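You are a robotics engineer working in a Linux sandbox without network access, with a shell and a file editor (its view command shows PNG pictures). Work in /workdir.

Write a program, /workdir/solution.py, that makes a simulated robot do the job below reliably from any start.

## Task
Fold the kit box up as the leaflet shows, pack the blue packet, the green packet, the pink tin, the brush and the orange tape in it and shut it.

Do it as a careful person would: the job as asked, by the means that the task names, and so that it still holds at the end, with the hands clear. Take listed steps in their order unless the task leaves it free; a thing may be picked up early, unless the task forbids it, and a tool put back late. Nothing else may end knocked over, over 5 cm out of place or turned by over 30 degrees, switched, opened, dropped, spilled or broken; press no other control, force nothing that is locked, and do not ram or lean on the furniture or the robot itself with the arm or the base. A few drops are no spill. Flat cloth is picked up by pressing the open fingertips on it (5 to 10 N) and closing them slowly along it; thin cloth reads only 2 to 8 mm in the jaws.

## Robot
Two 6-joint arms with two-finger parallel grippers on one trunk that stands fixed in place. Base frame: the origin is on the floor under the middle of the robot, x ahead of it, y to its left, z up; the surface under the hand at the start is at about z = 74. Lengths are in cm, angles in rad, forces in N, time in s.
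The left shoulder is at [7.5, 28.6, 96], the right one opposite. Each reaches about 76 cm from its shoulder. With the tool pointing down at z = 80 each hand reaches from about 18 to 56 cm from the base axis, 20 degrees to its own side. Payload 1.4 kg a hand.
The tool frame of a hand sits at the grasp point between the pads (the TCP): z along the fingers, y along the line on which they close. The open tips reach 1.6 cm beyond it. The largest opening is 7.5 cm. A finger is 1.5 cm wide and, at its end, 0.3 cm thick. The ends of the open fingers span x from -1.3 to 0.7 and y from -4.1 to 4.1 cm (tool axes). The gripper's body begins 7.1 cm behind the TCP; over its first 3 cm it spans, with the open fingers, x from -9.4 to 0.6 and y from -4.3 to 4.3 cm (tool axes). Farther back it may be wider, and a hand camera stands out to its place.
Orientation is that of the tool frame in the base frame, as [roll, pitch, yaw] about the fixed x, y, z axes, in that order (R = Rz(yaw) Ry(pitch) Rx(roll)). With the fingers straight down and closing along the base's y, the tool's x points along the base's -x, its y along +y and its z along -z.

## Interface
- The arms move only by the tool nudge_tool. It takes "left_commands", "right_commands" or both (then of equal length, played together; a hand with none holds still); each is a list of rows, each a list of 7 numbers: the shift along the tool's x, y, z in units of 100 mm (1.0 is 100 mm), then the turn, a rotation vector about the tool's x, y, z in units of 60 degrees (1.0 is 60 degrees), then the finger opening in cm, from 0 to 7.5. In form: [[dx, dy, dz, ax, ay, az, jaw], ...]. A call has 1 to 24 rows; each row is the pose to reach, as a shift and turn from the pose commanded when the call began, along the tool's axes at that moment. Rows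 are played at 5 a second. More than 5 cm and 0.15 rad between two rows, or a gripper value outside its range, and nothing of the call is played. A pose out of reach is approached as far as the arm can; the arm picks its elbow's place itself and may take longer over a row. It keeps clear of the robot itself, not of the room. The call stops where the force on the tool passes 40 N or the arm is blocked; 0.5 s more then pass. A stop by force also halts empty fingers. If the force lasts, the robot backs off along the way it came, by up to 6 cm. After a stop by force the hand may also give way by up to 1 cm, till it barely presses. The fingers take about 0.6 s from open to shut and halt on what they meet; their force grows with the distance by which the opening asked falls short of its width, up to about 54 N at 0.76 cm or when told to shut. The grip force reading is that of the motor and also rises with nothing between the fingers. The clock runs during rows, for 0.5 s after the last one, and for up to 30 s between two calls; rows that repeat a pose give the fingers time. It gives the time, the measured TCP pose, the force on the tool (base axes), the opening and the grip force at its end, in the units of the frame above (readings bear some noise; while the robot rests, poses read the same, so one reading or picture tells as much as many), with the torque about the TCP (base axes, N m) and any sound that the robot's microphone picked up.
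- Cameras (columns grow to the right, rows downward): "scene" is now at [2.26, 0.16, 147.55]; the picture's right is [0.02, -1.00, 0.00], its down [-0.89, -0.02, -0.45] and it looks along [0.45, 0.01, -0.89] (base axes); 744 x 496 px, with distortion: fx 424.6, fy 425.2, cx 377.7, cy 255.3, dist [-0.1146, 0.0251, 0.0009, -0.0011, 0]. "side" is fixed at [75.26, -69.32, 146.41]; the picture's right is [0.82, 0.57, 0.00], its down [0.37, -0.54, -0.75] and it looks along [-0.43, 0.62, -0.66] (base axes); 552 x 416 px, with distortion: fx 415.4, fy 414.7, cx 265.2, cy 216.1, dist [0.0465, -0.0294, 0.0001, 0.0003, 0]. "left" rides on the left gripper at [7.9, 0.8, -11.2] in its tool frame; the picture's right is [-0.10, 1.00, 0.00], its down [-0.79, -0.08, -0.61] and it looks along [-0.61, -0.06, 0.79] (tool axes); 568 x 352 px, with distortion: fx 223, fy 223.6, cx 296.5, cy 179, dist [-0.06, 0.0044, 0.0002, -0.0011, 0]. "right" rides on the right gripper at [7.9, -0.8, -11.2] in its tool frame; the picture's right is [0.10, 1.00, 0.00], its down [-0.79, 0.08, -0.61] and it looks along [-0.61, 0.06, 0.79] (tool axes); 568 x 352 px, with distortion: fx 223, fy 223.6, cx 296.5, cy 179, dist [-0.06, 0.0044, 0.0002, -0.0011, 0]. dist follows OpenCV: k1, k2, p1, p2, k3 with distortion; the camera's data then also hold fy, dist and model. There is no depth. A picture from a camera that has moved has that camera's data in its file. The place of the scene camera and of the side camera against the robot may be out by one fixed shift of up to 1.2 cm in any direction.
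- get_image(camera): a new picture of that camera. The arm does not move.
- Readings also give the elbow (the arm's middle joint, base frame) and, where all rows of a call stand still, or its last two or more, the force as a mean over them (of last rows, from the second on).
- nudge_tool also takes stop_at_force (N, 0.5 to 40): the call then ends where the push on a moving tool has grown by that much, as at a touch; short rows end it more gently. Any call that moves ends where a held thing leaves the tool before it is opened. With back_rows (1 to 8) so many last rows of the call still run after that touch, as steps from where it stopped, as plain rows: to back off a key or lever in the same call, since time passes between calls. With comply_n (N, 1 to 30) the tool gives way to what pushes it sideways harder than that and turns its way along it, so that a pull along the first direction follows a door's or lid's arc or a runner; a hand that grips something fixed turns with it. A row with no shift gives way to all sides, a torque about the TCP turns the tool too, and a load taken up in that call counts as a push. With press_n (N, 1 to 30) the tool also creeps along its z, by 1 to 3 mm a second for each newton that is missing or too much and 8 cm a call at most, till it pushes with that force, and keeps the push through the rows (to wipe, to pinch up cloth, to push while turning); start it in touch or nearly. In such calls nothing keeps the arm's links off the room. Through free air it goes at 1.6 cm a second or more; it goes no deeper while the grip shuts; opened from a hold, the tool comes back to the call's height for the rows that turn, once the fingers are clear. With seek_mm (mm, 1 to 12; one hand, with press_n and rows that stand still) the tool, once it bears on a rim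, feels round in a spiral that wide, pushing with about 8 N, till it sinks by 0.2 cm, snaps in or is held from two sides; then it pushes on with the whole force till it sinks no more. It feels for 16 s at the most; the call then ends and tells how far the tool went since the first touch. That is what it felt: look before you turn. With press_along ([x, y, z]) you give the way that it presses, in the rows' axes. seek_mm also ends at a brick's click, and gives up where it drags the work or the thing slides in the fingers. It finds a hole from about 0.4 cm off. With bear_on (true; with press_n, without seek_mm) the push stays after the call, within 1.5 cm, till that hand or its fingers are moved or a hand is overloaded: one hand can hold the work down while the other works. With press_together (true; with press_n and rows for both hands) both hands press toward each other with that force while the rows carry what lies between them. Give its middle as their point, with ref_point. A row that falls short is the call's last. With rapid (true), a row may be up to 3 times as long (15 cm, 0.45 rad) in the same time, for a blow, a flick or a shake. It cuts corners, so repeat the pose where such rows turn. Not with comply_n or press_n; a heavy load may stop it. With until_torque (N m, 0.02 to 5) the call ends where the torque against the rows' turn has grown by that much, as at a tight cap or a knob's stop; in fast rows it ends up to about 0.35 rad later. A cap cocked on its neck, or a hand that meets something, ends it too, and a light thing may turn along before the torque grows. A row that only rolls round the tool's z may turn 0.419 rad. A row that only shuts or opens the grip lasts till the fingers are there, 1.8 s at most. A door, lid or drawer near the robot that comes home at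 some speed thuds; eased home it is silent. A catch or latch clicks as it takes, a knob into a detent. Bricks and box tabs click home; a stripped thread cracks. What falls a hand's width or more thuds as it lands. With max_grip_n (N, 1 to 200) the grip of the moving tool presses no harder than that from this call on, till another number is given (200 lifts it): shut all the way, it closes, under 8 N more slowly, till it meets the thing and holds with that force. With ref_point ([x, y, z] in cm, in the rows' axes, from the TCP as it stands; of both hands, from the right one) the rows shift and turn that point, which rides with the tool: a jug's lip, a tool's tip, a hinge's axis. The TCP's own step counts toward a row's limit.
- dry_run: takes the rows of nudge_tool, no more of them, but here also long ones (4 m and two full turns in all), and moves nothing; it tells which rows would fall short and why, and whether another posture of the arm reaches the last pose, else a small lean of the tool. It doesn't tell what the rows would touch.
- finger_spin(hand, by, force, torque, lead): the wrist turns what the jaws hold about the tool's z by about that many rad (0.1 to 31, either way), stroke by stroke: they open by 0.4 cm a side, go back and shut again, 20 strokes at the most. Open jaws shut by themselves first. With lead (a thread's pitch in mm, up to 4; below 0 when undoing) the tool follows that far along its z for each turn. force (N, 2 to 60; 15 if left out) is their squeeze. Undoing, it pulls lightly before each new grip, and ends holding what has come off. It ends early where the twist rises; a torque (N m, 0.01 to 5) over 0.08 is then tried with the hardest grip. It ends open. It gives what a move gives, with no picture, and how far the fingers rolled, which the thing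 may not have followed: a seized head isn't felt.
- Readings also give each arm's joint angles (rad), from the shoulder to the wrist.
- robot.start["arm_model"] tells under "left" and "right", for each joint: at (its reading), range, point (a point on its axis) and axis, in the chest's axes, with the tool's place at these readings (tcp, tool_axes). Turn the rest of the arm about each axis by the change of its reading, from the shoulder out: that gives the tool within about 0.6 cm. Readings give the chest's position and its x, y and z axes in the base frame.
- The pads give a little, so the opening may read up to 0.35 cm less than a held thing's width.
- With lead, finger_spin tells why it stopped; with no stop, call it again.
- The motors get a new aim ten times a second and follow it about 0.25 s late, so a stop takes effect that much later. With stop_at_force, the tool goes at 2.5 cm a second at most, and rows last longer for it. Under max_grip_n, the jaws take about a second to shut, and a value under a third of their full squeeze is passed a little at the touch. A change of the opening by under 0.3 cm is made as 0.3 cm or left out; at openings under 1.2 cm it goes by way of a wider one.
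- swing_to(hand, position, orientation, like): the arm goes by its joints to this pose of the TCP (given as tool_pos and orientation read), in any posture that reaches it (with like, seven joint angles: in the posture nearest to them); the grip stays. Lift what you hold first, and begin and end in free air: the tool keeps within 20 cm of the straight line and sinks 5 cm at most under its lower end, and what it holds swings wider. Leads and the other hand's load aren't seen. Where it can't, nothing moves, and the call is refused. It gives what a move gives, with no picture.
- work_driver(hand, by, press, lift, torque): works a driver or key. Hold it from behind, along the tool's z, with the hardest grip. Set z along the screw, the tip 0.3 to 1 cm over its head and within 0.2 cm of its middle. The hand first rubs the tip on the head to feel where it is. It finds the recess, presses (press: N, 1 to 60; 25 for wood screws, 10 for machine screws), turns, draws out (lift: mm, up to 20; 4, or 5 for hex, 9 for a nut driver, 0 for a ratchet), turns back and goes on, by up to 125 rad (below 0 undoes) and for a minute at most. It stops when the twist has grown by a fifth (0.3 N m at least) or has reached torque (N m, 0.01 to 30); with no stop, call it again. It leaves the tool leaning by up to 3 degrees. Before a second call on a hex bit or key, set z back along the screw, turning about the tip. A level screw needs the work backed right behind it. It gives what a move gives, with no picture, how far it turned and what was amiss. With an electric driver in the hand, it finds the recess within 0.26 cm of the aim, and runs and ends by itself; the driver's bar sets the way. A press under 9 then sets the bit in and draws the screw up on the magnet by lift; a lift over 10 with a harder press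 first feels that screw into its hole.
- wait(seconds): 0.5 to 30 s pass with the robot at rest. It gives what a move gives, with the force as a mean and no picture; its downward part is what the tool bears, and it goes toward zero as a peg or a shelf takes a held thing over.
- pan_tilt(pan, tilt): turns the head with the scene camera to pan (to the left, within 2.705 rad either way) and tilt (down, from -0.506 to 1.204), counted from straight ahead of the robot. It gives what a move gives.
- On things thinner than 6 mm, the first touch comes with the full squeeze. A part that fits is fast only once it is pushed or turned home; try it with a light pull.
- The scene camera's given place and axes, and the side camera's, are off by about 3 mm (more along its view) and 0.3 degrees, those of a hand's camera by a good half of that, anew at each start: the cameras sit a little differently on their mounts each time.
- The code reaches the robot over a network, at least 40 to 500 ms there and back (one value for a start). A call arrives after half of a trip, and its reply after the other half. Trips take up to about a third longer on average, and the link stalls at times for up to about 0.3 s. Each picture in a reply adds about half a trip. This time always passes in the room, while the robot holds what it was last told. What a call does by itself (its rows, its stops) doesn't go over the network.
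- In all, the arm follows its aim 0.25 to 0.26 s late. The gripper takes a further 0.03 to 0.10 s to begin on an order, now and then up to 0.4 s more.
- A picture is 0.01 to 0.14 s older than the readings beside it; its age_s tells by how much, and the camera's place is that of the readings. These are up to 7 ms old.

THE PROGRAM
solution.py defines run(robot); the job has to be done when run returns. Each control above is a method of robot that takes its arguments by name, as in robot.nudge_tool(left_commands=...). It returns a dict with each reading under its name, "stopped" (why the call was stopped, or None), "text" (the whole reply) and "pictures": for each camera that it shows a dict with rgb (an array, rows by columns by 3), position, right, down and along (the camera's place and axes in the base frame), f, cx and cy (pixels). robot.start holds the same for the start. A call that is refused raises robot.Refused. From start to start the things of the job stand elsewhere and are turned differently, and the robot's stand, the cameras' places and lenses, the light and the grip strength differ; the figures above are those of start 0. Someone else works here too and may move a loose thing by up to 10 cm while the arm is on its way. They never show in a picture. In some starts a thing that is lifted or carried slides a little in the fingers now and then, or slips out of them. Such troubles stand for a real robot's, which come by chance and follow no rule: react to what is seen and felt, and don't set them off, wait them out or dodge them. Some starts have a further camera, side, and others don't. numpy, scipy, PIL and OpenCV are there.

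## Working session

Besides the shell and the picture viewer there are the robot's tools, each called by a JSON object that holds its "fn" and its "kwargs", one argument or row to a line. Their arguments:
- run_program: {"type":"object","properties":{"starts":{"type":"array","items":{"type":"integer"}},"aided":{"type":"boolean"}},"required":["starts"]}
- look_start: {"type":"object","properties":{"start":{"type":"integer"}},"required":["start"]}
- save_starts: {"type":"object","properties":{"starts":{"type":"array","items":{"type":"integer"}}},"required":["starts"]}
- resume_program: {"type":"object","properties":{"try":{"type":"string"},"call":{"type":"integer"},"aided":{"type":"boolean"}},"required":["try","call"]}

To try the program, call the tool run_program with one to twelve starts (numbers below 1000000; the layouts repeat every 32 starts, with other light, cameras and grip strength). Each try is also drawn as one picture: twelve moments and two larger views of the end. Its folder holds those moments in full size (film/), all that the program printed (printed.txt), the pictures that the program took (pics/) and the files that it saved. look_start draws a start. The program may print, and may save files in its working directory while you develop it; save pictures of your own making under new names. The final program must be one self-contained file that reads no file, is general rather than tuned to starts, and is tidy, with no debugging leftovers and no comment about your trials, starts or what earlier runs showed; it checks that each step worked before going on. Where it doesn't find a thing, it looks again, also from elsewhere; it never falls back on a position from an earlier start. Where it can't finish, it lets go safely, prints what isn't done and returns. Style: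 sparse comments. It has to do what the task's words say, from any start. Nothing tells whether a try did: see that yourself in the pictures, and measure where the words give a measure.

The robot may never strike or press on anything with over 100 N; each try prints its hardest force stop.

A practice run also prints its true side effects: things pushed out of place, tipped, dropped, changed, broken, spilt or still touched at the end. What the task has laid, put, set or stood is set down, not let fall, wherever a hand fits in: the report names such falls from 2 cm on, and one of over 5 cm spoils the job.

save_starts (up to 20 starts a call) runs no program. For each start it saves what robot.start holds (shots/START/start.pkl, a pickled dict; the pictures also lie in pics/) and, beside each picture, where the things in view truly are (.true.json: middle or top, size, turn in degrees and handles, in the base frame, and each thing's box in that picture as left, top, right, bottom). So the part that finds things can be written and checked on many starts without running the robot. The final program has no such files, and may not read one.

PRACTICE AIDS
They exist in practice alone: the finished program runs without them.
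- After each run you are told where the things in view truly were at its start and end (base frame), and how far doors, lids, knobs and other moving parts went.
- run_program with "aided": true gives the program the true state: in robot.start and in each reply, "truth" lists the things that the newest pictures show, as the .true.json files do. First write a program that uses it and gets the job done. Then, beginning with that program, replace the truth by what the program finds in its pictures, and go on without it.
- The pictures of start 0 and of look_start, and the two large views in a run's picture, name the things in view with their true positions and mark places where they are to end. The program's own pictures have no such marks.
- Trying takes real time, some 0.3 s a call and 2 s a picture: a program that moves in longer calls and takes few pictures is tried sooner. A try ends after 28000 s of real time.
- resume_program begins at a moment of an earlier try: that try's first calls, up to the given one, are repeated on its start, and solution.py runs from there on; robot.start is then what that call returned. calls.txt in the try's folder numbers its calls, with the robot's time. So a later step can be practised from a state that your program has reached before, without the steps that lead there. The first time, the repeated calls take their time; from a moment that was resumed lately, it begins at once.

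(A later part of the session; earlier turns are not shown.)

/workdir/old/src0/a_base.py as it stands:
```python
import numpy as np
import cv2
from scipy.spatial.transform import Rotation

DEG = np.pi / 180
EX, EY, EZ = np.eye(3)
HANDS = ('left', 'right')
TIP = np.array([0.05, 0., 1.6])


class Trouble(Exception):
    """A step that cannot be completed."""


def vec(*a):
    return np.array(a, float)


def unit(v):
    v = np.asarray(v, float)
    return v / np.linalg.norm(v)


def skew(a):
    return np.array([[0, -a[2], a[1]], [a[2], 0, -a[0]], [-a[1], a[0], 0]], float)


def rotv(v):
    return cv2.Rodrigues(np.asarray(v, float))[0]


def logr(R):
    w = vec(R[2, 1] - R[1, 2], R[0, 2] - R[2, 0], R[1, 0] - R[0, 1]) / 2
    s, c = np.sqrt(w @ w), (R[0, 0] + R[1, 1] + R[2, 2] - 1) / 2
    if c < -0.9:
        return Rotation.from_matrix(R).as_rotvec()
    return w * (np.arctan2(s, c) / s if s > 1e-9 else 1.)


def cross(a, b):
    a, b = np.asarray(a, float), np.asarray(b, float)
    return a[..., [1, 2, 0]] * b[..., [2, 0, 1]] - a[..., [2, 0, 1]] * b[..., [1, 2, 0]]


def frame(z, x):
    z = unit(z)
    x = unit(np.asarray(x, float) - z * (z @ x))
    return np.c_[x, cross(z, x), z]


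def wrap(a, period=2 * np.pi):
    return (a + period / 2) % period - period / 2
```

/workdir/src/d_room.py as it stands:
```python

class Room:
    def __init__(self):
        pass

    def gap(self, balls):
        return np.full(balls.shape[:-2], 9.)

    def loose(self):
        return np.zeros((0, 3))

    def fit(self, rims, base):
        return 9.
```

```bash
cd /workdir; ls; wc -l src/*.py; cat mk.sh
```

```text
an10.py
an9.py
box.py
cam.py
ck
fit0.py
mk.sh
mock.py
mont.py
old
pics
runs
shots
solution.py
src
start0
v
   84 src/a_base.py
  134 src/b_reach.py
  126 src/c_arm.py
   87 src/d_box.py
   14 src/d_room.py
  183 src/e_rig.py
  200 src/g_strokes.py
  256 src/h_fold.py
   56 src/x_aid.py
   39 src/x_eyes.py
   19 src/x_main.py
 1198 total
#!/bin/bash
cd /workdir; (cat src/a_base.py src/b_reach.py src/c_arm.py src/d_box.py src/d_room.py src/e_rig.py src/x_aid.py; sed -n '/^WING=/p' box.py; cat fit0.py src/x_eyes.py src/g_strokes.py src/h_fold.py ${1:-src/x_main.py}) > solution.py
```

```bash
cd /workdir; cat src/a_base.py src/b_reach.py src/c_arm.py
```

```text
import numpy as np
import cv2
from scipy.spatial.transform import Rotation

DEG = np.pi / 180
EX, EY, EZ = np.eye(3)
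HANDS = ('left', 'right')
OTHER = dict(left='right', right='left')
TABLE = 74.
TIP = np.array([0.05, 0., 1.6])


class Trouble(Exception):
    """A step that did not work."""


def vec(*a):
    return np.array(a, float)


def norm(v):
    return np.linalg.norm(v, axis=-1)


def unit(v):
    v = np.asarray(v, float)
    return v / norm(v)[..., None]


def dot(a, b):
    return (a * b).sum(-1)


def cross(a, b):
    a, b = np.asarray(a, float), np.asarray(b, float)
    return a[..., [1, 2, 0]] * b[..., [2, 0, 1]] - a[..., [2, 0, 1]] * b[..., [1, 2, 0]]


def along(amount, direction):
    return np.asarray(amount, float)[..., None] * direction


def turned(R, v):
    return (R @ np.asarray(v, float)[..., None])[..., 0]


def skew(a):
    return cross(np.eye(3), np.asarray(a, float)[..., None, :])


def spin(axis, angle):
    K, a = skew(axis), np.asarray(angle, float)[..., None, None]
    return np.eye(3) + np.sin(a) * K + (1 - np.cos(a)) * (K @ K)


def rotv(v):
    v = np.asarray(v, float)
    if v.ndim == 1:
        return cv2.Rodrigues(v)[0]
    return spin(v / (norm(v)[..., None] + 1e-12), norm(v))


def logr(R):
    w = vec(R[2, 1] - R[1, 2], R[0, 2] - R[2, 0], R[1, 0] - R[0, 1]) / 2
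    s, c = np.sqrt(w @ w), (R[0, 0] + R[1, 1] + R[2, 2] - 1) / 2
    if c < -0.9:
        return Rotation.from_matrix(R).as_rotvec()
    return w * (np.arctan2(s, c) / s if s > 1e-9 else 1.)


def frame(z, x):
    z, x = np.broadcast_arrays(unit(z), np.asarray(x, float))
    x = unit(x - along(dot(z, x), z))
    return np.stack([x, cross(z, x), z], -1)


def wrap(a, period=2 * np.pi):
    return (a + period / 2) % period - period / 2


def grid(*values):
    """Every combination of the values, one flat array for each."""
    return [a.ravel() for a in np.meshgrid(*[np.asarray(v, float) for v in values], indexing='ij')]


# ---------------------------------------------------------------- reach and clearance

LOW, HIGH = vec(-2.58, -1.54, .3, -1.54, .03, -2.06), vec(3.02, 2.06, 3.05, 1.54, 3.11, 2.06)
# x, y, z, radius, share of the jaw's opening in y
BALLS = np.array([[-4.4, 0, -12, 3.2, 0], [7.9, 0, -11.2, 2.2, 0], [3, 0, -12, 1, 0], [-4.4, 0, -16.7, 3.6, 0]] +
                 [[x, y * s, z, r, k * s] for s in (1, -1) for x, y, z, r, k in
                  ((-1.2, 2.6, -8.6, 2.5, 0), (-7.6, 2.6, -8.6, 2.5, 0), (-1.3, .8, -2.8, 1.9, .5),
                   (-1.2, 1.3, -5.8, 2, .5), (-5.2, 1.3, -5.8, 2, .5))])
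RADII = np.r_[BALLS[:, 3], 4.2, 4.5, 4, 4]
HULL = np.array([[7.9, 0, -11.2, 2.8, 0], [-4.4, 0, -16.7, 4, 0]] +
                [[x, y * s, z, 0, k * s] for s in (1, -1) for x, y, z, k in
                 ((-9.4, 4.3, -7.1, 0), (.6, 4.3, -7.1, 0), (-8, 2.8, -5.8, .5), (.7, 2.8, -5.8, .5))])


def pitched(out, angle):
    return along(np.sin(angle), out) + along(np.cos(angle), EZ)


def on_hand(table, tip, R, jaw):
    local = table[:, :3] - TIP + along(np.asarray(jaw)[..., None] * table[:, 4], EY)
    return tip[..., None, :] + local @ np.swapaxes(R, -1, -2)


def posture(side, tip, R):
    """Nominal joint angles, spare reach (cm) and points on the forearm for arrays of fingertip poses."""
    z, x = R[..., 2], R[..., 0]
    w = tip - 4.41 * x - 18.25 * z
    turn = np.arctan2(w[..., 1] - 30 * side, w[..., 0] - 6)
    out = along(np.cos(turn), EX) + along(np.sin(turn), EY)
    n = cross(EZ, out)
    pitch = np.arctan2(dot(z, out), z[..., 2]) % (2 * np.pi)
    link = pitched(out, pitch)
    wrist, shoulder = w - 7.39 * link, vec(6, 30 * side, 96) + 2 * out
    a, b = dot(wrist - shoulder, out), wrist[..., 2] - 96
    d = np.hypot(a, b)
    bend = np.arccos(np.clip((d * d - 26.4 ** 2 - 25.22 ** 2) / (2 * 26.4 * 25.22), -1, 1))
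    lift = np.arctan2(a, b) - np.arctan2(25.22 * np.sin(bend), 26.4 + 25.22 * np.cos(bend))
    inward = cross(n, link)
    q = np.stack([-side * turn, lift, bend + .242, pitch - lift - bend - .242,
                  np.pi / 2 + side * np.arcsin(np.clip(dot(z, n), -1, 1)),
                  -side * np.arctan2(dot(cross(inward, x), z), dot(inward, x))], -1)
    spare = np.minimum(51.3 - d, 20 * np.minimum(q - LOW, HIGH - q).min(-1))
    elbow = shoulder + 26.4 * pitched(out, lift)
    return q, spare, np.stack([w - 5 * inward] + [wrist + (elbow - wrist) * t for t in (0, .25, .5, 1)], -2)


def tip_pose(side, q):
    """The inverse of posture."""
    turn, lift, bend, pitch, yaw, roll = np.moveaxis(q, -1, 0)
    out = along(np.cos(turn), EX) + along(-side * np.sin(turn), EY)
    n, link = cross(EZ, out), pitched(out, lift + bend + pitch)
    z = along(np.sin(yaw), link) - along(side * np.cos(yaw), n)
    x = turned(spin(z, -side * roll), cross(n, link))
    w = vec(6, 30 * side, 96) + 2 * out + 26.4 * pitched(out, lift) + 25.22 * pitched(out, lift + bend - .242) + 7.39 * link
    return w + 4.41 * x + 18.25 * z, frame(z, x)


def covering(tip, R, jaw, forearm):
    return np.concatenate([on_hand(BALLS, tip, R, jaw), forearm[..., :4, :]], -2)


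def plate_gap(balls):
    return (np.hypot(np.maximum(balls[..., 0] - 16, 0), np.maximum(balls[..., 2] - 90, 0)) - RADII).min(-1)


def arm_gap(balls, others):
    """Gap between arrays of covered arms and one list of covered arms."""
    others, radii = others.reshape(-1, 3), np.resize(RADII, others.size // 3)
    square = dot(balls, balls)[..., None] + dot(others, others) - 2 * balls @ others.T
    return ((np.sqrt(np.maximum(square, 0)) - radii).min(-1) - RADII).min(-1)


def floor_gap(tip, R, jaw):
    return (on_hand(HULL, tip, R, jaw)[..., 2] - HULL[:, 3]).min(-1) - TABLE


def hand_gap(tip, R, jaw, points):
    """A lower bound of the distance from the hand to the nearest of the points."""
    x, y, z = np.moveaxis((points - tip[..., None, :]) @ R, -1, 0)
    y, back = abs(y), -z
    wide = y - np.asarray(jaw)[..., None] / 2
    finger = np.maximum.reduce([x - .65, (-x - .65 - back) * .71, -x - 8, -wide, (wide - .3 - .34 * back) * .95, z, back - 8.7])
    body = np.maximum.reduce([x - .6, -x - 9.4, y - 4.3, 8.7 - back, back - 22])
    camera = np.maximum.reduce([x - 10.2, -x, y - 2.8, 10.4 - back, back - 15.5])
    return np.minimum(np.minimum(finger, body), camera).min(-1, initial=99.)


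def strained(tip, R, force):
    """Roughly the pose to command so that the fingertips push with that force; and the wrist's twist."""
    lever = R @ vec(4.41, 0, 21.1)
    twist = cross(lever, force) / 900
    return tip + cross(twist, lever) + .2 * force, rotv(twist) @ R, norm(twist)


def leanings(limit, step=10, rolls=24):
    """Tool orientations that point down within so many degrees."""
    a, b, roll = grid(*[np.arange(-limit, limit + 1, step)] * 2, np.arange(rolls) * 2 * np.pi / rolls)
    return (rotv((along(a, EX) + along(b, EY)) * DEG) @ spin(EZ, roll) @ frame(-EZ, -EX))[np.hypot(a, b) <= limit + 3]


def key(tip, R, jaw=0., force=(0, 0, 0), moment=(0, 0, 0)):
    """A waypoint: fingertip pose, opening and the push that the hand is to exert there."""
    return [np.asarray(v, float) for v in (tip, R, jaw, force, moment)]


class Stroke:
    """Alternative runs of waypoints, as arrays over (alternative, waypoint)."""

    def __init__(self, keys, cost=0., end=0., **traits):
        shapes = ((3,), (3, 3), (), (3,), (3,))
        n = np.broadcast_shapes((1,), *[v.shape[:v.ndim - len(s)] for k in keys for v, s in zip(k, shapes)])
        self.tip, self.R, self.jaw, self.force, self.moment = (
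            np.stack([np.broadcast_to(k[i], n + s) for k in keys], 1) for i, s in enumerate(shapes))
        self.cost, self.end, self.index = np.zeros(n) + cost, np.zeros(n) + end, np.arange(n[0])
        self.__dict__.update(traits)

    def only(self, chosen):
        new = Stroke.__new__(Stroke)
        new.__dict__ = {name: v[chosen] for name, v in self.__dict__.items()}
        return new

    def moved(self, R, t):
        new = self.only(slice(None))
        new.tip, new.R, new.force, new.moment = self.tip @ R.T + t, R @ self.R, self.force @ R.T, self.moment @ R.T
        return new

    def keys(self, i=0):
        return [key(*k) for k in zip(self.tip[i], self.R[i], self.jaw[i], self.force[i], self.moment[i])]

    def balls(self, side):
        poses = (self.tip, self.R), strained(self.tip, self.R, self.force)[:2]
        return np.concatenate([covering(tip, R, self.jaw, posture(side, tip, R)[2]) for tip, R in poses], 1)


# ---------------------------------------------------------------- arms

JOINTS = [0, 1, 3, 4, 5, 6]
STIFF = vec(80, 80, 80, 10, 10, 10)                      # N m / rad
DRAG, LOAD_DRAG = vec(.42, .42, .36, .11, .115, .115), 0.15
FLEX = vec(.04, .04, .03, .42, .35, .35) * DEG           # rad / N m, beyond the encoders
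PLAY = vec(.16, .07, .02, .03, .08, .06) * DEG


class Arm:
    """Kinematics of one arm and a model of its soft joints."""

    def __init__(self, name, start):
        m, chest = start['arm_model'][name], np.array(start['chest position'])
        self.name, self.side = name, 1 if name == 'left' else -1
        self.q0 = np.array(m['at'])[JOINTS]
        self.lo, self.hi = np.array(m['range'])[JOINTS].T
        self.points = np.array(m['point'])[JOINTS] + chest
        self.axes = np.array([unit(m['axis'][j]) for j in JOINTS])
        self.gens = [(skew(a), skew(a) @ skew(a)) for a in self.axes]
        self.p0 = np.array(m['tcp']) + chest
        self.R0 = Rotation.from_matrix(np.array(m['tool_axes']).T).as_matrix()
        self.offset = np.zeros(6)
        self.read(start)
        self.cmd = self.q.copy()
        self.aim = self.fk(self.q)[:2]
        self.jaw = self.width
        self.rub = np.zeros(6)
        self.force = np.zeros(6)
        self.goal = None
        self.way = self.q.copy()
        self.lost = False

    def fk(self, q):
        R, t = np.eye(3), np.zeros(3)
        P, A = np.empty((6, 3)), np.empty((6, 3))
        d = q - self.q0
        s, c = np.sin(d), 1 - np.cos(d)
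        for i, (K, KK) in enumerate(self.gens):
            P[i], A[i] = R @ self.points[i] + t, R @ self.axes[i]
            R = R + R @ (s[i] * K + c[i] * KK)
            t = P[i] - R @ self.points[i]
        return R @ self.p0 + t, R @ self.R0, P, A

    def ik(self, p, R, q, steps=40):
        """Joint angles for a TCP pose, and what is left of the error in cm."""
        q = np.array(q, float)
        for _ in range(steps):
            pc, Rc, P, A = self.fk(q)
            e = np.concatenate([p - pc, 20 * logr(R @ Rc.T)])
            if e @ e < 1e-5:
                break
            J = np.vstack([cross(A, pc - P).T, 20 * A.T])
            d = np.linalg.solve(J.T @ J + np.eye(6) * min(4., .05 + e @ e), J.T @ e)
            new = np.clip(q + d * min(1., .5 / max(abs(d).max(), 1e-9)), self.lo, self.hi)
            if abs(new - q).max() < 1e-5:
                break
            q = new
        return q, float(np.sqrt(e @ e))

    def read(self, reply):
        p = np.array(reply[self.name + '_tool_pos'])
        R = Rotation.from_euler('xyz', reply[self.name + '_orientation']).as_matrix()
        self.q = self.ik(p, R, np.array(reply[self.name + '_joint angles'])[JOINTS])[0]
        self.width, self.squeeze = reply[self.name + '_grip_width'], reply[self.name + '_finger_force']

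    def planned(self):
        p, R = self.fk(self.way)[:2]
        return p + R @ TIP, R

    def balls(self):
        poses = self.planned(), (self.aim[0] + self.aim[1] @ TIP, self.aim[1])
        return np.array([covering(tip, R, self.jaw, posture(self.side, tip, R)[2]) for tip, R in poses])

    def lose_track(self):
        self.cmd, self.aim, self.goal = self.q.copy(), self.fk(self.q)[:2], None
        self.force = np.zeros(6)
        self.way, self.lost = self.true_q(), True

    def torques(self, q, force):
        """Joint torques of the arm's weight and of a push by the tool."""
        p, R, P, A = self.fk(q)
        mass = vec(0, 1.2, 1., .45, .35, .6) * 9.8
        at = np.array([P[0], (P[1] + P[2]) / 2, (P[2] + P[3]) / 2, P[4], P[5], p + R @ vec(-4, 0, -8)])
        moment = np.cumsum((mass[:, None] * at)[::-1], 0)[::-1] - np.cumsum(mass[::-1])[::-1, None] * P
        weight = (cross(moment, -EZ) * A).sum(1) / 100
        return weight, (cross(A, p + R @ TIP - P) @ force[:3] + A @ force[3:]) / 100

    def hidden(self, q, force, rub):
        """True joint angles minus read ones."""
        weight, push = self.torques(q, force)
        return self.offset + FLEX * (weight - push) - PLAY * rub

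    def true_q(self):
        return self.q + self.hidden(self.q, self.force, self.rub)

    def pose(self):
        p, R = self.fk(self.true_q())[:2]
        return p + R @ TIP, R

    def lag(self):
        """Joint torques that the motors exert beyond the arm's weight."""
        return (self.cmd - self.q) * STIFF

    def felt(self):
        """The push of the tool, as the joints' deflection shows it."""
        p, R, P, A = self.fk(self.q)
        weight, push = self.torques(self.q, self.force)
        drag = DRAG + LOAD_DRAG * abs(push - weight)
        J = cross(A, p + R @ TIP - P) / 100 / drag[:, None]
        return np.linalg.lstsq(J, self.lag() / drag - self.rub, rcond=None)[0]

    def commands(self, track):
        """Motor aims for a list of (true joint angles, push): deflection and friction are added in."""
        out, last, rub = [], self.q if self.goal is None else self.goal, self.rub
        for theta, force in track:
            weight, push = self.torques(theta, force)
            q = theta - self.offset - FLEX * (weight - push)
            rub = np.clip(rub + (q - last) / (0.12 * DEG), -1, 1)
            last = q
            drag = DRAG + LOAD_DRAG * abs(push - weight)
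            out.append(np.clip(q + PLAY * rub + (push + rub * drag) / STIFF, self.lo + .004, self.hi - .004))
        self.rub, self.goal, self.force, self.way = rub, last, np.array(track[-1][1], float), track[-1][0]
        return out
```

```bash
cd /workdir; cat src/d_box.py src/d_room.py src/e_rig.py
```

```text
# ---------------------------------------------------------------- the box

# Box frame: u across, v from the front wall toward the lid, z up from the table.
CARD = .3
SPRING = .52                                             # share of its deepest fold that a crease keeps


def both_sides(half):
    return half + [(-u, v) for u, v in half[::-1]]


def panel_table():
    """name: parent, middle of the crease, outward direction, outline; all as the blank lies flat."""
    table = {
        'base': (None, (0, 0), (0, 1), both_sides([(10.15, -9.15), (10.15, 9.15)])),
        'front': ('base', (0, -9.15), (0, -1), both_sides([(10.2, -14.2), (10.2, -9.15)])),
        'top': ('front', (0, -14.2), (0, -1), both_sides([(9.85, -14.9), (9.85, -14.2)])),
        'inner': ('top', (0, -14.9), (0, -1), both_sides([(9.55, -19.82), (9.85, -14.9)])),
        'back': ('base', (0, 9.15), (0, 1), both_sides([(10.2, 9.15), (10.2, 14.2)])),
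        'lid': ('back', (0, 14.2), (0, 1), both_sides([(9.7, 14.2), (9.7, 31.55)])),
        'flap': ('lid', (0, 31.55), (0, 1), both_sides([(9.4, 31.55), (8.15, 35.92)]))}
    ear = [(10.5, 8.8), (15.05, 8.8), (15.05, 12.8), (13.9, 14.7), (10.5, 14.7)]
    wing = [(9.7, 15.), (11.6, 16.05), (13.1, 18.), (14.05, 19.6), (14.05, 29.5), (9.7, 31.05)]
    for s, tag in ((1, '+'), (-1, '-')):
        def mirrored(points, t=1):
            return [(s * u, t * v) for u, v in points][::s * t]
        table['side' + tag] = 'base', (10.15 * s, 0), (s, 0), mirrored([(10.15, -8.8), (15.2, -8.8), (15.2, 8.8), (10.15, 8.8)])
        table['front ear' + tag] = 'side' + tag, (12.8 * s, -8.8), (0, -1), mirrored(ear, -1)
        table['back ear' + tag] = 'side' + tag, (12.8 * s, 8.8), (0, 1), mirrored(ear)
        table['wing' + tag] = 'lid', (9.7 * s, 24.5), (s, 0), mirrored(wing)
    return table


class Panel:
    def __init__(self, parent, crease, out, outline):
        self.parent, self.crease, self.out = parent, vec(*crease, CARD / 2), vec(*out, 0)
        self.axis = cross(self.out, EZ)
        self.corners = np.array([(u, v, CARD / 2) for u, v in outline])
        self.length = ((self.corners - self.crease) @ self.out).max()
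        self.rim = np.vstack([np.linspace(a, b, int(norm(b - a) / 1.2) + 1, endpoint=False)
                              for a, b in zip(self.corners, np.roll(self.corners, -1, 0))])


PANELS = {name: Panel(*row) for name, row in panel_table().items()}


def panel_frames(angle):
    """For each panel the motion (R, t) that takes it from lying flat to its place in the box frame."""
    frames = {'base': (np.eye(3), np.zeros(3))}
    for name, panel in PANELS.items():
        if panel.parent:
            Q, (R, t) = rotv(panel.axis * angle[name] * DEG), frames[panel.parent]
            frames[name] = R @ Q, t + R @ (panel.crease - Q @ panel.crease)
    return frames


def placement(pose):
    return rotv(EZ * pose[2]), vec(pose[0], pose[1], TABLE)


def family(name):
    return [name] + [n for child, panel in PANELS.items() if panel.parent == name for n in family(child)]


class Box:
    def __init__(self, pose):
        self.pose = np.array(pose, float)
        self.angle = dict.fromkeys(PANELS, 0.)

    def rims(self, skip=(), **angles):
        """Points on the panels' outlines, in the box frame."""
        frames = panel_frames({**self.angle, **angles})
        return np.vstack([PANELS[n].rim[:0 if n in skip else None] @ R.T + t for n, (R, t) in frames.items()])

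    def raised(self, skip=(), **angles):
        points = self.rims(skip, **angles)
        return points[points[:, 2] > 1.2]

    def world(self, points, pose=None):
        R, t = placement(self.pose if pose is None else pose)
        return points @ R.T + t

    def local(self, points):
        R, t = placement(self.pose)
        return (points - t) @ R


class Room:
    def __init__(self):
        pass

    def gap(self, balls):
        return np.full(balls.shape[:-2], 9.)

    def loose(self):
        return np.zeros((0, 3))

    def fit(self, rims, base):
        return 9.


# ---------------------------------------------------------------- moving

class Plan:
    """The alternative of a stroke that a hand is to play."""

    def __init__(self, arm, stroke, i, score, margin):
        self.arm, self.hand, self.stroke = arm, arm.name, stroke.only([i])
        self.keys, self.index, self.score, self.margin = stroke.keys(i), stroke.index[i], score, margin

    def balls(self):
        return self.stroke.balls(self.arm.side)[0]


class Rig:
    """Both arms: playing waypoints, choosing among strokes and travelling clear of things."""

    def __init__(self, robot):
        self.robot = robot
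        self.arms = {hand: Arm(hand, robot.start) for hand in HANDS}
        self.room, self.box = Room(), None
        self.random = np.random.default_rng(0)
        self.heard = ''

    def note(self, reply):
        for arm in self.arms.values():
            arm.read(reply)
        self.heard += reply['text']
        return reply

    def play(self, arm, aims, jaws, hold=1, **options):
        rows = []
        for aim, last, jaw in zip(aims, [arm.cmd] + aims, jaws):
            (p0, R0), (p1, R1) = arm.fk(last)[:2], arm.fk(aim)[:2]
            n = int(max(norm(p1 - p0) / 4.5, norm(logr(R0.T @ R1)) / .135)) + 1
            rows += [(last + (aim - last) * i / n, float(np.clip(jaw, 0, 7.5))) for i in range(1, n + 1)]
        rows += rows[-1:] * hold
        for i in range(0, len(rows), 24):
            (p0, R0), commands = arm.aim, []
            for arm.cmd, arm.jaw in rows[i:i + 24]:
                p, R = arm.aim = arm.fk(arm.cmd)[:2]
                commands.append([*(R0.T @ (p - p0) / 10), *(logr(R0.T @ R) / (60 * DEG)), arm.jaw])
            reply = self.note(self.robot.nudge_tool(**{arm.name + '_commands': commands}, **options))
            if reply['stopped'] or 'out of reach' in reply['text']:
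                arm.lose_track()
                raise Trouble(f"the {arm.name} arm stopped: {reply['stopped'] or 'out of reach'}")

    def move(self, arm, keys, step=2., **options):
        """Go through waypoints in straight lines."""
        theta, (p0, R0), push0, jaw0 = arm.way, arm.planned(), arm.force, arm.jaw
        track, jaws = [], []
        for p, R, jaw, force, moment in keys:
            push, turn = np.r_[force, moment], logr(R0.T @ R)
            n = int(max(norm(p - p0) / step, norm(turn) / min(.11, step * .06), norm(force - push0[:3]) / 4)) + 1
            for t in np.arange(1, n + 1) / n:
                Rt = R0 @ rotv(turn * t)
                theta = arm.ik(p0 + (p - p0) * t - Rt @ TIP, Rt, theta)[0]
                track.append((theta, push0 + (push - push0) * t))
                jaws.append(jaw0 + (jaw - jaw0) * t if jaw > 0 else 0.)
            p0, R0, push0, jaw0 = p, R, push, jaw
        self.play(arm, arm.commands(track), jaws, **options)

    def grip(self, arm, jaw, force=200, hold=2):
        self.play(arm, [arm.cmd], [jaw], hold=hold, max_grip_n=force)
        return arm.width

    def obstacles(self, skip=(), pose=None, **angles):
        points = [self.box.world(self.box.raised(skip, **angles), pose)] if self.box else []
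        return np.vstack(points + [self.room.loose()])

    def choose(self, stroke, points=None, others=None, hands=HANDS):
        """The best alternative of a stroke, by its margins to the arm's limits and to things."""
        best = None
        for hand in hands:
            arm, s = self.arms[hand], stroke
            tip, R, twist = strained(s.tip, s.R, s.force)
            q, spare = posture(arm.side, s.tip, s.R)[:2]
            jump = abs(np.diff(q, axis=1)).max((1, 2), initial=0)
            M = np.c_[np.minimum(spare, posture(arm.side, tip, R)[1]).min(1) - 1, (.22 - twist.max(1)) * 40, (1.3 - jump) * 6,
                      2 * floor_gap(s.tip, s.R, s.jaw).min(1)]
            for test in ('balls', 'points', 'others'):
                rank = np.exp(-M.clip(-20)).sum(1) + s.cost + 1e3 * (M.min(1) < -.5)
                keep = np.argsort(rank)[:int(np.clip((rank < 1e3).sum(), 5, 600))]
                s, M = s.only(keep), M[keep]
                if test == 'balls':
                    balls = s.balls(arm.side)
                    M = np.c_[M, plate_gap(balls).min(1) - .3, self.room.gap(balls[:, :s.tip.shape[1]]).min(1),
                              balls[:, :s.tip.shape[1], -4:, 2].min((1, 2)) - TABLE - 5]
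                elif test == 'points' and points is not None:
                    M = np.c_[M, 2 * hand_gap(s.tip, s.R, s.jaw, points).min(1)]
                elif test == 'others' and others is not None:
                    M = np.c_[M, arm_gap(s.balls(arm.side), others).min(1) - 3]
            score = np.exp(-M.clip(-20)).sum(1) + s.cost + 30 * (M.min(1) < 0)
            i = score.argmin()
            if best is None or score[i] < best.score:
                best = Plan(arm, s, i, score[i], M[i].min())
                best.margins = M[i]
        return best

    def clearances(self, arm, q, jaw, points, carried):
        tip, R = tip_pose(arm.side, q)
        forearm = posture(arm.side, tip, R)[2]
        balls = covering(tip, R, jaw, forearm)
        low = np.minimum(floor_gap(tip, R, jaw), tip[..., 2] - abs(R[..., 2, 1]) * jaw / 2 - TABLE)
        gaps = [plate_gap(balls) + 1, self.room.gap(balls), arm_gap(balls, self.arms[OTHER[arm.name]].balls()) - 2,
                low - 1 - carried, hand_gap(tip - carried * EZ, R, jaw, points), hand_gap(tip, R, jaw, points),
                np.maximum(norm(forearm[..., :2] - vec(2, 0)) - 12, 10 - forearm[..., 0]).min(-1)]
        return np.stack(gaps, -1)

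    def travel(self, arm, goal, carried=0., speed=.13):
        """Go by the joints to a waypoint, round whatever is in the way."""
        tip, R, jaw = goal[:3]
        start, end = arm.way, arm.ik(tip - R @ TIP, R, posture(arm.side, tip, R)[0])[0]
        wide, points = max(jaw, arm.width), self.obstacles()
        ends = self.clearances(arm, np.array([start, end]), wide, points, carried)

        def samples(route):
            legs = [np.linspace(a, b, int(abs(b - a).max() / speed) + 2)[1:] for a, b in zip(route, route[1:])]
            return np.vstack(legs)

        def lifted(q, by):
            return q - by * vec(0, 1, 0, -.5, 0, 0)

        best = None
        for attempt in range(120):
            if attempt < 4:
                by = .12 * attempt
                route = [start, lifted(start, by), lifted(end, by), end] if by else [start, end]
            else:
                noise = self.random.normal(size=(2, 6)) * vec(.2, .2, .2, .3, .3, .3) * min(2., attempt / 30)
                share = self.random.uniform(0, .4, 2)
                vias = np.array([start + (end - start) * share[0], end + (start - end) * share[1]])
                route = [start, *np.clip(lifted(vias, self.random.uniform(0, .45)) + noise, LOW + .1, HIGH - .1), end]
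            q = samples(route)
            need = np.minimum.reduce([np.full((len(q), 1), 2.) + 0 * ends[0]] +
                                     [e - .2 + 3 * abs(q - at).max(1)[:, None] for e, at in zip(ends, (start, end))])
            slack = (self.clearances(arm, q, wide, points, carried) - need).min()
            if best is None or slack > best[0]:
                best = slack, q
            if slack > 0:
                break
        if best[0] < -1.2:
            raise Trouble(f'no free way for the {arm.name} arm')
        self.play(arm, arm.commands([(q, np.zeros(6)) for q in best[1]]), [jaw] * len(best[1]))

    def park(self, arm, others=None):
        """Draw an arm back, clear of where the other one is and is going."""
        turn, reach = grid((-10, 5, 20, 35, 50), (21, 26))
        out = along(np.cos(turn * DEG), EX) + along(arm.side * np.sin(turn * DEG), EY)
        stroke = Stroke([key(vec(6, 30 * arm.side, 97) + along(reach, out), frame(.2 * out - EZ, -out), arm.jaw)],
                        cost=abs(turn - 35) / 50 + reach / 100)
        there = self.arms[OTHER[arm.name]].balls()
        plan = self.choose(stroke, others=there if others is None else np.vstack([there, others]), hands=[arm.name])
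        if norm(arm.planned()[0] - plan.keys[0][0]) > 1:
            self.travel(arm, plan.keys[0])

    def begin(self, plan):
        self.park(self.arms[OTHER[plan.hand]], plan.balls())
        self.travel(plan.arm, plan.keys[0])

    def withdraw(self, arm, jaw=None):
        """Let go, back away from the work and take up the thread after a stop."""
        for attempt in range(3):
            try:
                tip, R = arm.pose()
                jaw = min(7.5, arm.width + 2.5) if jaw is None else jaw
                if tip[2] < TABLE + 20:
                    self.move(arm, [key(tip, R, arm.jaw)])
                    self.grip(arm, jaw)
                    back, up, inward = grid((0, 2, 4.5), (0, 3, 6), (0, 3, 6))
                    away = tip - along(back, R[:, 2])
                    end = away + along(up, EZ) + along(inward, unit((vec(6, 30 * arm.side, 0) - tip) * vec(1, 1, 0)))
                    stroke = Stroke([key(away, R, jaw), key(end, R, jaw)], cost=9 - back - .7 * up + .2 * inward)
                    self.move(arm, self.choose(stroke, hands=[arm.name]).keys)
                if arm.lost:
                    q, (p, R) = arm.q.copy(), arm.fk(arm.q)[:2]
                    self.note(self.robot.swing_to(hand=arm.name, position=list(p), like=list(np.insert(q, 2, 0)),
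                                                  orientation=list(Rotation.from_matrix(R).as_euler('xyz'))))
                    arm.cmd, arm.aim, arm.goal, arm.lost = q, (p, R), None, False
                return
            except (Trouble, self.robot.Refused):
                continue
```

```bash
cd /workdir; cat src/g_strokes.py
```

```text
# ---------------------------------------------------------------- strokes, in the box frame

CREASE = 35.                                             # N cm that a long crease resists with
SPAN = {'side': 7., 'wing': 3.5, 'flap': 5., 'inne': 2.4}


def free_edge(box, name):
    """The middle of a panel's free edge, and the panel's slope against the table in degrees."""
    panel, (R, t) = PANELS[name], panel_frames(box.angle)[name]
    out = R @ panel.out
    return R @ (panel.crease + panel.length * panel.out) + t, np.arctan2(out[2], out @ panel.out) / DEG


def rolled(panel, roll, rock, flip):
    """The tool with its pads along a crease: rolled about it from upright, and rocked in the pads' plane."""
    return spin(panel.axis, roll * DEG) @ spin(panel.out, rock * DEG) @ frame(-EZ, along(flip, panel.axis))


def stations(name, coarse):
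    span = SPAN[name[:4]]
    return np.linspace(-span, span, 3 if coarse else 5), (1, -1), np.arange(-36, 37, 12 if coarse else 6)


def pinch_stroke(box, name, coarse=False, held=None):
    """One fingertip presses down beside the crease, the other takes the panel's edge up as the hand rolls."""
    panel, (edge, slope) = PANELS[name], free_edge(box, name)
    t, flip, rock = grid(*stations(name, coarse))
    jaw = min(7.5, (edge - panel.crease) @ panel.out + 2.4)
    held = held or jaw - 1
    foot = vec(*edge[:2], CARD) + along(t, panel.axis) + (.45 - jaw) * panel.out

    def at(roll, opening, press, moment, lift=0.):
        R = rolled(panel, roll, rock, flip)
        corner = turned(R, along(.65 * np.clip(-8 * R[:, 2, 0], -1, 1), EX) + along(flip * (opening / 2 + .2), EY))
        return key(foot - corner + lift * EZ, R, opening, -press * EZ, moment * panel.axis - cross(corner, press * EZ))

    press = 21 if slope < 6 else 17
    keys = [at(-3.5, jaw, 0, 0, 6), at(-3.5, jaw, 0, 0, 1), at(-3.5, jaw, 0, 0), at(-3.5, jaw, press, -.3 * press * jaw),
            at(0, held, press, 5), at(12, held, press, CREASE), at(22, held, 17, CREASE + 5), at(32, held - .2, 13, CREASE + 5)]
    return Stroke(keys, cost=abs(t) / 100 + abs(rock) / 40)


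def capture_keys(box, name, t, flip, rock, lean):
    """Waypoints that bring a raised panel between the pads; and how deep it then lies."""
    panel, (edge, slope) = PANELS[name], free_edge(box, name)
    R, tilt = rolled(panel, -lean, rock, flip), spin(panel.axis, -lean * DEG)
    corner = .65 * abs(np.sin(rock * DEG))
    depth = np.minimum(3., (edge[2] - .3 * np.sin(lean * DEG)) / np.cos(lean * DEG) - corner)
    skew_angle = np.clip(90 - lean - slope, -20, 65)
    jaw = np.minimum(7.5, (depth + corner) * np.tan(abs(skew_angle) * DEG) + 2.4)
    outer = edge + along(t, panel.axis) - along(depth, tilt @ EZ)
    touch = along(-3. * (depth < 2.9), EZ)

    def at(opening, gap, force=0 * EZ, lift=0.):
        return key(outer + gap * panel.out - along(opening / 2, tilt @ panel.out) + along(lift, EZ), R, opening, force)

    return [at(jaw, 1.1, lift=depth + 2.5), at(jaw, 1.1, touch), at(jaw, -.2, touch), at(jaw - 1.8, -.2, touch)], depth, skew_angle


def capture_cost(depth, skew_angle, rock):
    return np.exp((skew_angle - 46) / 6) + np.exp((1.1 - depth) * 2.5) + abs(rock) / 60


def roll_stroke(box, name, coarse=False):
    """Take a panel by its faces and roll it far over, so that it springs back to about upright."""
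    panel, slope = PANELS[name], free_edge(box, name)[1]
    leans = np.minimum(coarse[:1] if coarse else (0, 8, 16, 24, 32, 40), max(0., 88 - slope))
    t, flip, rock, lean, top = grid(*stations(name, coarse), leans, coarse[1:] if coarse else (30, 40, 48, 55, 61))
    keys, depth, skew_angle = capture_keys(box, name, t, flip, rock, lean)

    def at(roll, lift, load=1., jaw=0., back=0.):
        out = spin(panel.axis, roll * DEG) @ EZ
        offset = along(panel.length - depth + back, out) + lift * EZ
        force = -3 * load * EZ
        return key(panel.crease + along(t, panel.axis) + offset, rolled(panel, roll, rock, flip), jaw, force,
                   load * CREASE * panel.axis - cross(offset, force))

    keys += [at(-lean, .6, .8), at(top / 3 - lean / 2, .6), at(top * .7, .4), at(top, 0), at(top / 2, .2, .5),
             at(0 * top, .2, 0), at(0 * top, .2, 0, 3.), at(0 * top, 0, 0, 3., depth + 1.5)]
    risk = capture_cost(depth, skew_angle, rock)
    return Stroke(keys, risk + (61 - top) / 4, risk=risk, top=top + 90)


def flatten_stroke(box, name, coarse=False):
    """The back of the shut fingers bears on an upright panel's edge and lays it flat onto its parent."""
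    panel, start = PANELS[name], box.angle[name]
    t, flip, rock = grid(*stations(name, coarse))

    def at(angle, down, inward, gap=0., lift=0.):
        Q = rotv(panel.axis * angle * DEG)
        if angle < 110:
            tip = Q @ (panel.length * panel.out - CARD / 2 * EZ) + .6 * panel.out - .9 * EZ
        else:
            tip = Q @ ((panel.length - .9) * panel.out - CARD / 2 * EZ) + .3 * panel.out
        tip = panel.crease + tip + along(t, panel.axis) + along(lift + .5 * abs(np.sin(rock * DEG)), EZ) + gap * panel.out
        return key(tip, rolled(panel, 0, rock, flip), 0., -down * EZ - inward * panel.out)

    keys = [at(start, 0, 0, 1, 5), at(start, 0, 0, 1), at(start, 0, 0), at(95, .3, 1.2), at(115, 1.2, 2.5), at(135, 4, 3.5),
            at(147, 13, 4), at(160, 20, 3), at(175, 20, 2), at(150, 5, 1.5), at(115, 1, 1), at(88, 0, 0), at(88, 0, 0, .5, 5)]
    return Stroke(keys[::2] if coarse else keys, cost=abs(t) / 100 + abs(rock) / 30)


def folding_strokes(box, name):
    """Coarse versions of what it takes to stand a panel up."""
    def at(angle):
        later = Box(box.pose)
        later.angle = {**box.angle, name: max(angle, box.angle[name])}
        return later
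    first = [pinch_stroke(box, name, True), roll_stroke(at(24), name, (20, 30))] if box.angle[name] < 45 else []
    return first + [roll_stroke(at(60), name, (8, 58))]


def ear_stroke(box, name, coarse=False):
    """Take an ear of an upright side from above and turn it in."""
    panel, start = PANELS[name], box.angle[name]
    outward = np.sign(panel.crease[0]) * EX
    reach, flip, rock, end = grid((3.9, 4.6), (1, -1), (-14, -7, 0, 7, 14), [162 if start > -10 else 100] if coarse else (65, 100, 130, 150, 162))

    def at(angle, side=88., jaw=0., lift=0.):
        R, t = panel_frames({**box.angle, panel.parent: side})[panel.parent]
        Q = R @ spin(panel.axis, (angle + 0 * reach) * DEG)
        tip = R @ panel.crease + t + turned(Q, along(reach, panel.out)) + lift * EZ
        return key(tip, Q @ spin(EZ, rock * DEG) @ frame(-outward, along(flip, panel.out)), jaw)

    side = (box.angle[panel.parent] + 88) / 2
    keys = [at(start, side, 4., 5.), at(start, side, 4.)] + [at(start + (end - start) * k / 4) for k in range(5)]
    rest = np.maximum(SPRING * end, start)
    keys += [at((end + rest) / 2), at(rest, side), at(rest, side, 2.5), at(rest, side, 2.5, 5.)]
    return Stroke(keys, abs(rock) / 30 + (162 - end) / 8 + 4.6 - reach, panel.out[1], top=end)


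def hold_stroke(box, press, near):
    """Press the shut fingers on a panel that lies flat."""
    frames = panel_frames(box.angle)
    spots = [(name, u, v) for name, vs in (('front', [-12]), ('base', [-5, 0, 5.5]), ('back', [11.7]), ('lid', [17, 22]))
             for v in vs for u in (-5, 0, 5) if frames[name][0][2, 2] > .995]
    spots, R = np.array([(u, v, CARD) for name, u, v in spots]), leanings(30, 15, 12)
    i, j = (a.astype(int) for a in grid(range(len(spots)), range(len(R))))
    tip, R = spots[i], R[j]
    keys = [key(tip + 7 * EZ, R), key(tip + EZ, R), key(tip, R, 0, -press * EZ)]
    return Stroke(keys, cost=norm(tip - near) / 10 + 4 * (1 + R[:, 2, 2]))


def wall_point(front, slope, reach):
    """A point on the inner wall's outer face, given the front wall's and the inner wall's slopes."""
    def direction(angle):
        return vec(0, -np.cos(angle * DEG), np.sin(angle * DEG))
    return (PANELS['front'].crease + 5.05 * direction(front) + .7 * direction((front + slope) / 2) + reach * direction(slope)
            + CARD / 2 * direction(slope - 90))


def raise_stroke(box, coarse=False):
    """Take the inner wall by its faces and stand the front wall up with it."""
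    panel = PANELS['inner']
    t, flip, rock, lean = grid(*stations('inner', coarse), (35,) if coarse else (10, 20, 30, 38, 45))
    keys, depth, skew_angle = capture_keys(box, 'inner', t, flip, rock, lean)

    def at(front, slope, force, jaw=0., back=0.):
        slope = slope + 0 * t
        tip = np.array([wall_point(f, s, panel.length - d + b) for f, s, d, b in np.broadcast(front, slope, depth, back)])
        return key(tip + along(t, panel.axis), rolled(panel, slope - 90, rock, flip), jaw, force, .5 * CREASE * panel.axis * (jaw == 0))

    first = np.maximum(box.angle['front'], (90 - lean) / 2.2)
    keys += [at(first, 90 - lean, -1.5 * EZ), at(62, 92, vec(0, 1.5, -1.5)), at(92, 125, vec(0, 3.5, -2)),
             at(55, 78, 0 * EZ), at(55, 78, 0 * EZ, 3.), at(55, 78, 0 * EZ, 3., depth + 1.5)]
    risk = capture_cost(depth, skew_angle, rock)
    return Stroke(keys, risk, -1, risk=risk)


def tuck_stroke(box, coarse=False):
    """One fingertip rolls the inner wall over the ears while the other backs the front wall; then both squeeze."""
    panel, front, slope = PANELS['inner'], box.angle['front'], free_edge(box, 'inner')[1]
    t, flip, rock = grid((-1.5, 0, 1.5), (1, -1), np.arange(-24, 25, 12 if coarse else 6))

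    def at(front, slope, lean, inward=0., down=0., gap=0., lift=0.):
        tip = wall_point(front, slope, 4.1)
        normal = vec(0, np.sin(slope * DEG), np.cos(slope * DEG))
        closing = vec(0, np.cos(lean * DEG), np.sin(lean * DEG))
        jaw = 5.2 if slope < 170 else (tip[1] + 9.3 + 3 * np.cos(front * DEG)) / closing[1]
        middle = tip - gap * normal - (jaw / 2 + .15 * (slope < 200)) * closing + lift * EZ
        force = vec(0, inward, -down)
        return key(middle + along(t, panel.axis), rolled(panel, -lean, rock, flip), jaw, force, cross(tip - middle, force))

    keys = [at(front, slope, 28, gap=2, lift=5), at(front, slope, 28, gap=2), at(front, slope, 28)]
    keys += [at(front + (84 - front) * k, slope + (max(150, slope) - slope) * k, 28 - 6 * k, 2.5 * k ** .5, 4 * k ** 3) for k in (.25, .5, .75, 1)]
    keys += [at(*row) for row in ((86, 175, 18, 0, 7), (87, 195, 16, -1, 9), (88, 215, 12, 0, 9), (89, 235, 7, 1, 7), (90, 252, 3, 1, 4))]
    end = key(vec(0, -8.8, 1.5) + along(t, panel.axis), rolled(panel, 0 * t, rock, flip), 0., vec(0, 1, -2), CREASE * panel.axis)
    keys += [end, key(end[0], end[1], 2.6), key(end[0] + 6 * EZ, end[1], 2.6)]
    return Stroke(keys, abs(t) / 5 + abs(rock) / 20, -1)


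def handle_keys(box, name, coarse=False):
    """Alternatives for taking an upright wall from above."""
    panel = PANELS[name]
    t, flip, rock = grid(np.linspace(-5, 5, 3), (1, -1), np.arange(-30, 31, 15))
    slope = 90. if name == 'front' else (box.angle[name] + 88) / 2
    out = spin(panel.axis, slope * DEG) @ panel.out
    return panel.crease + along(t, panel.axis) + 2.8 * out - (name == 'front') * .35 * panel.out, rolled(panel, slope - 90, rock, flip), rock
```

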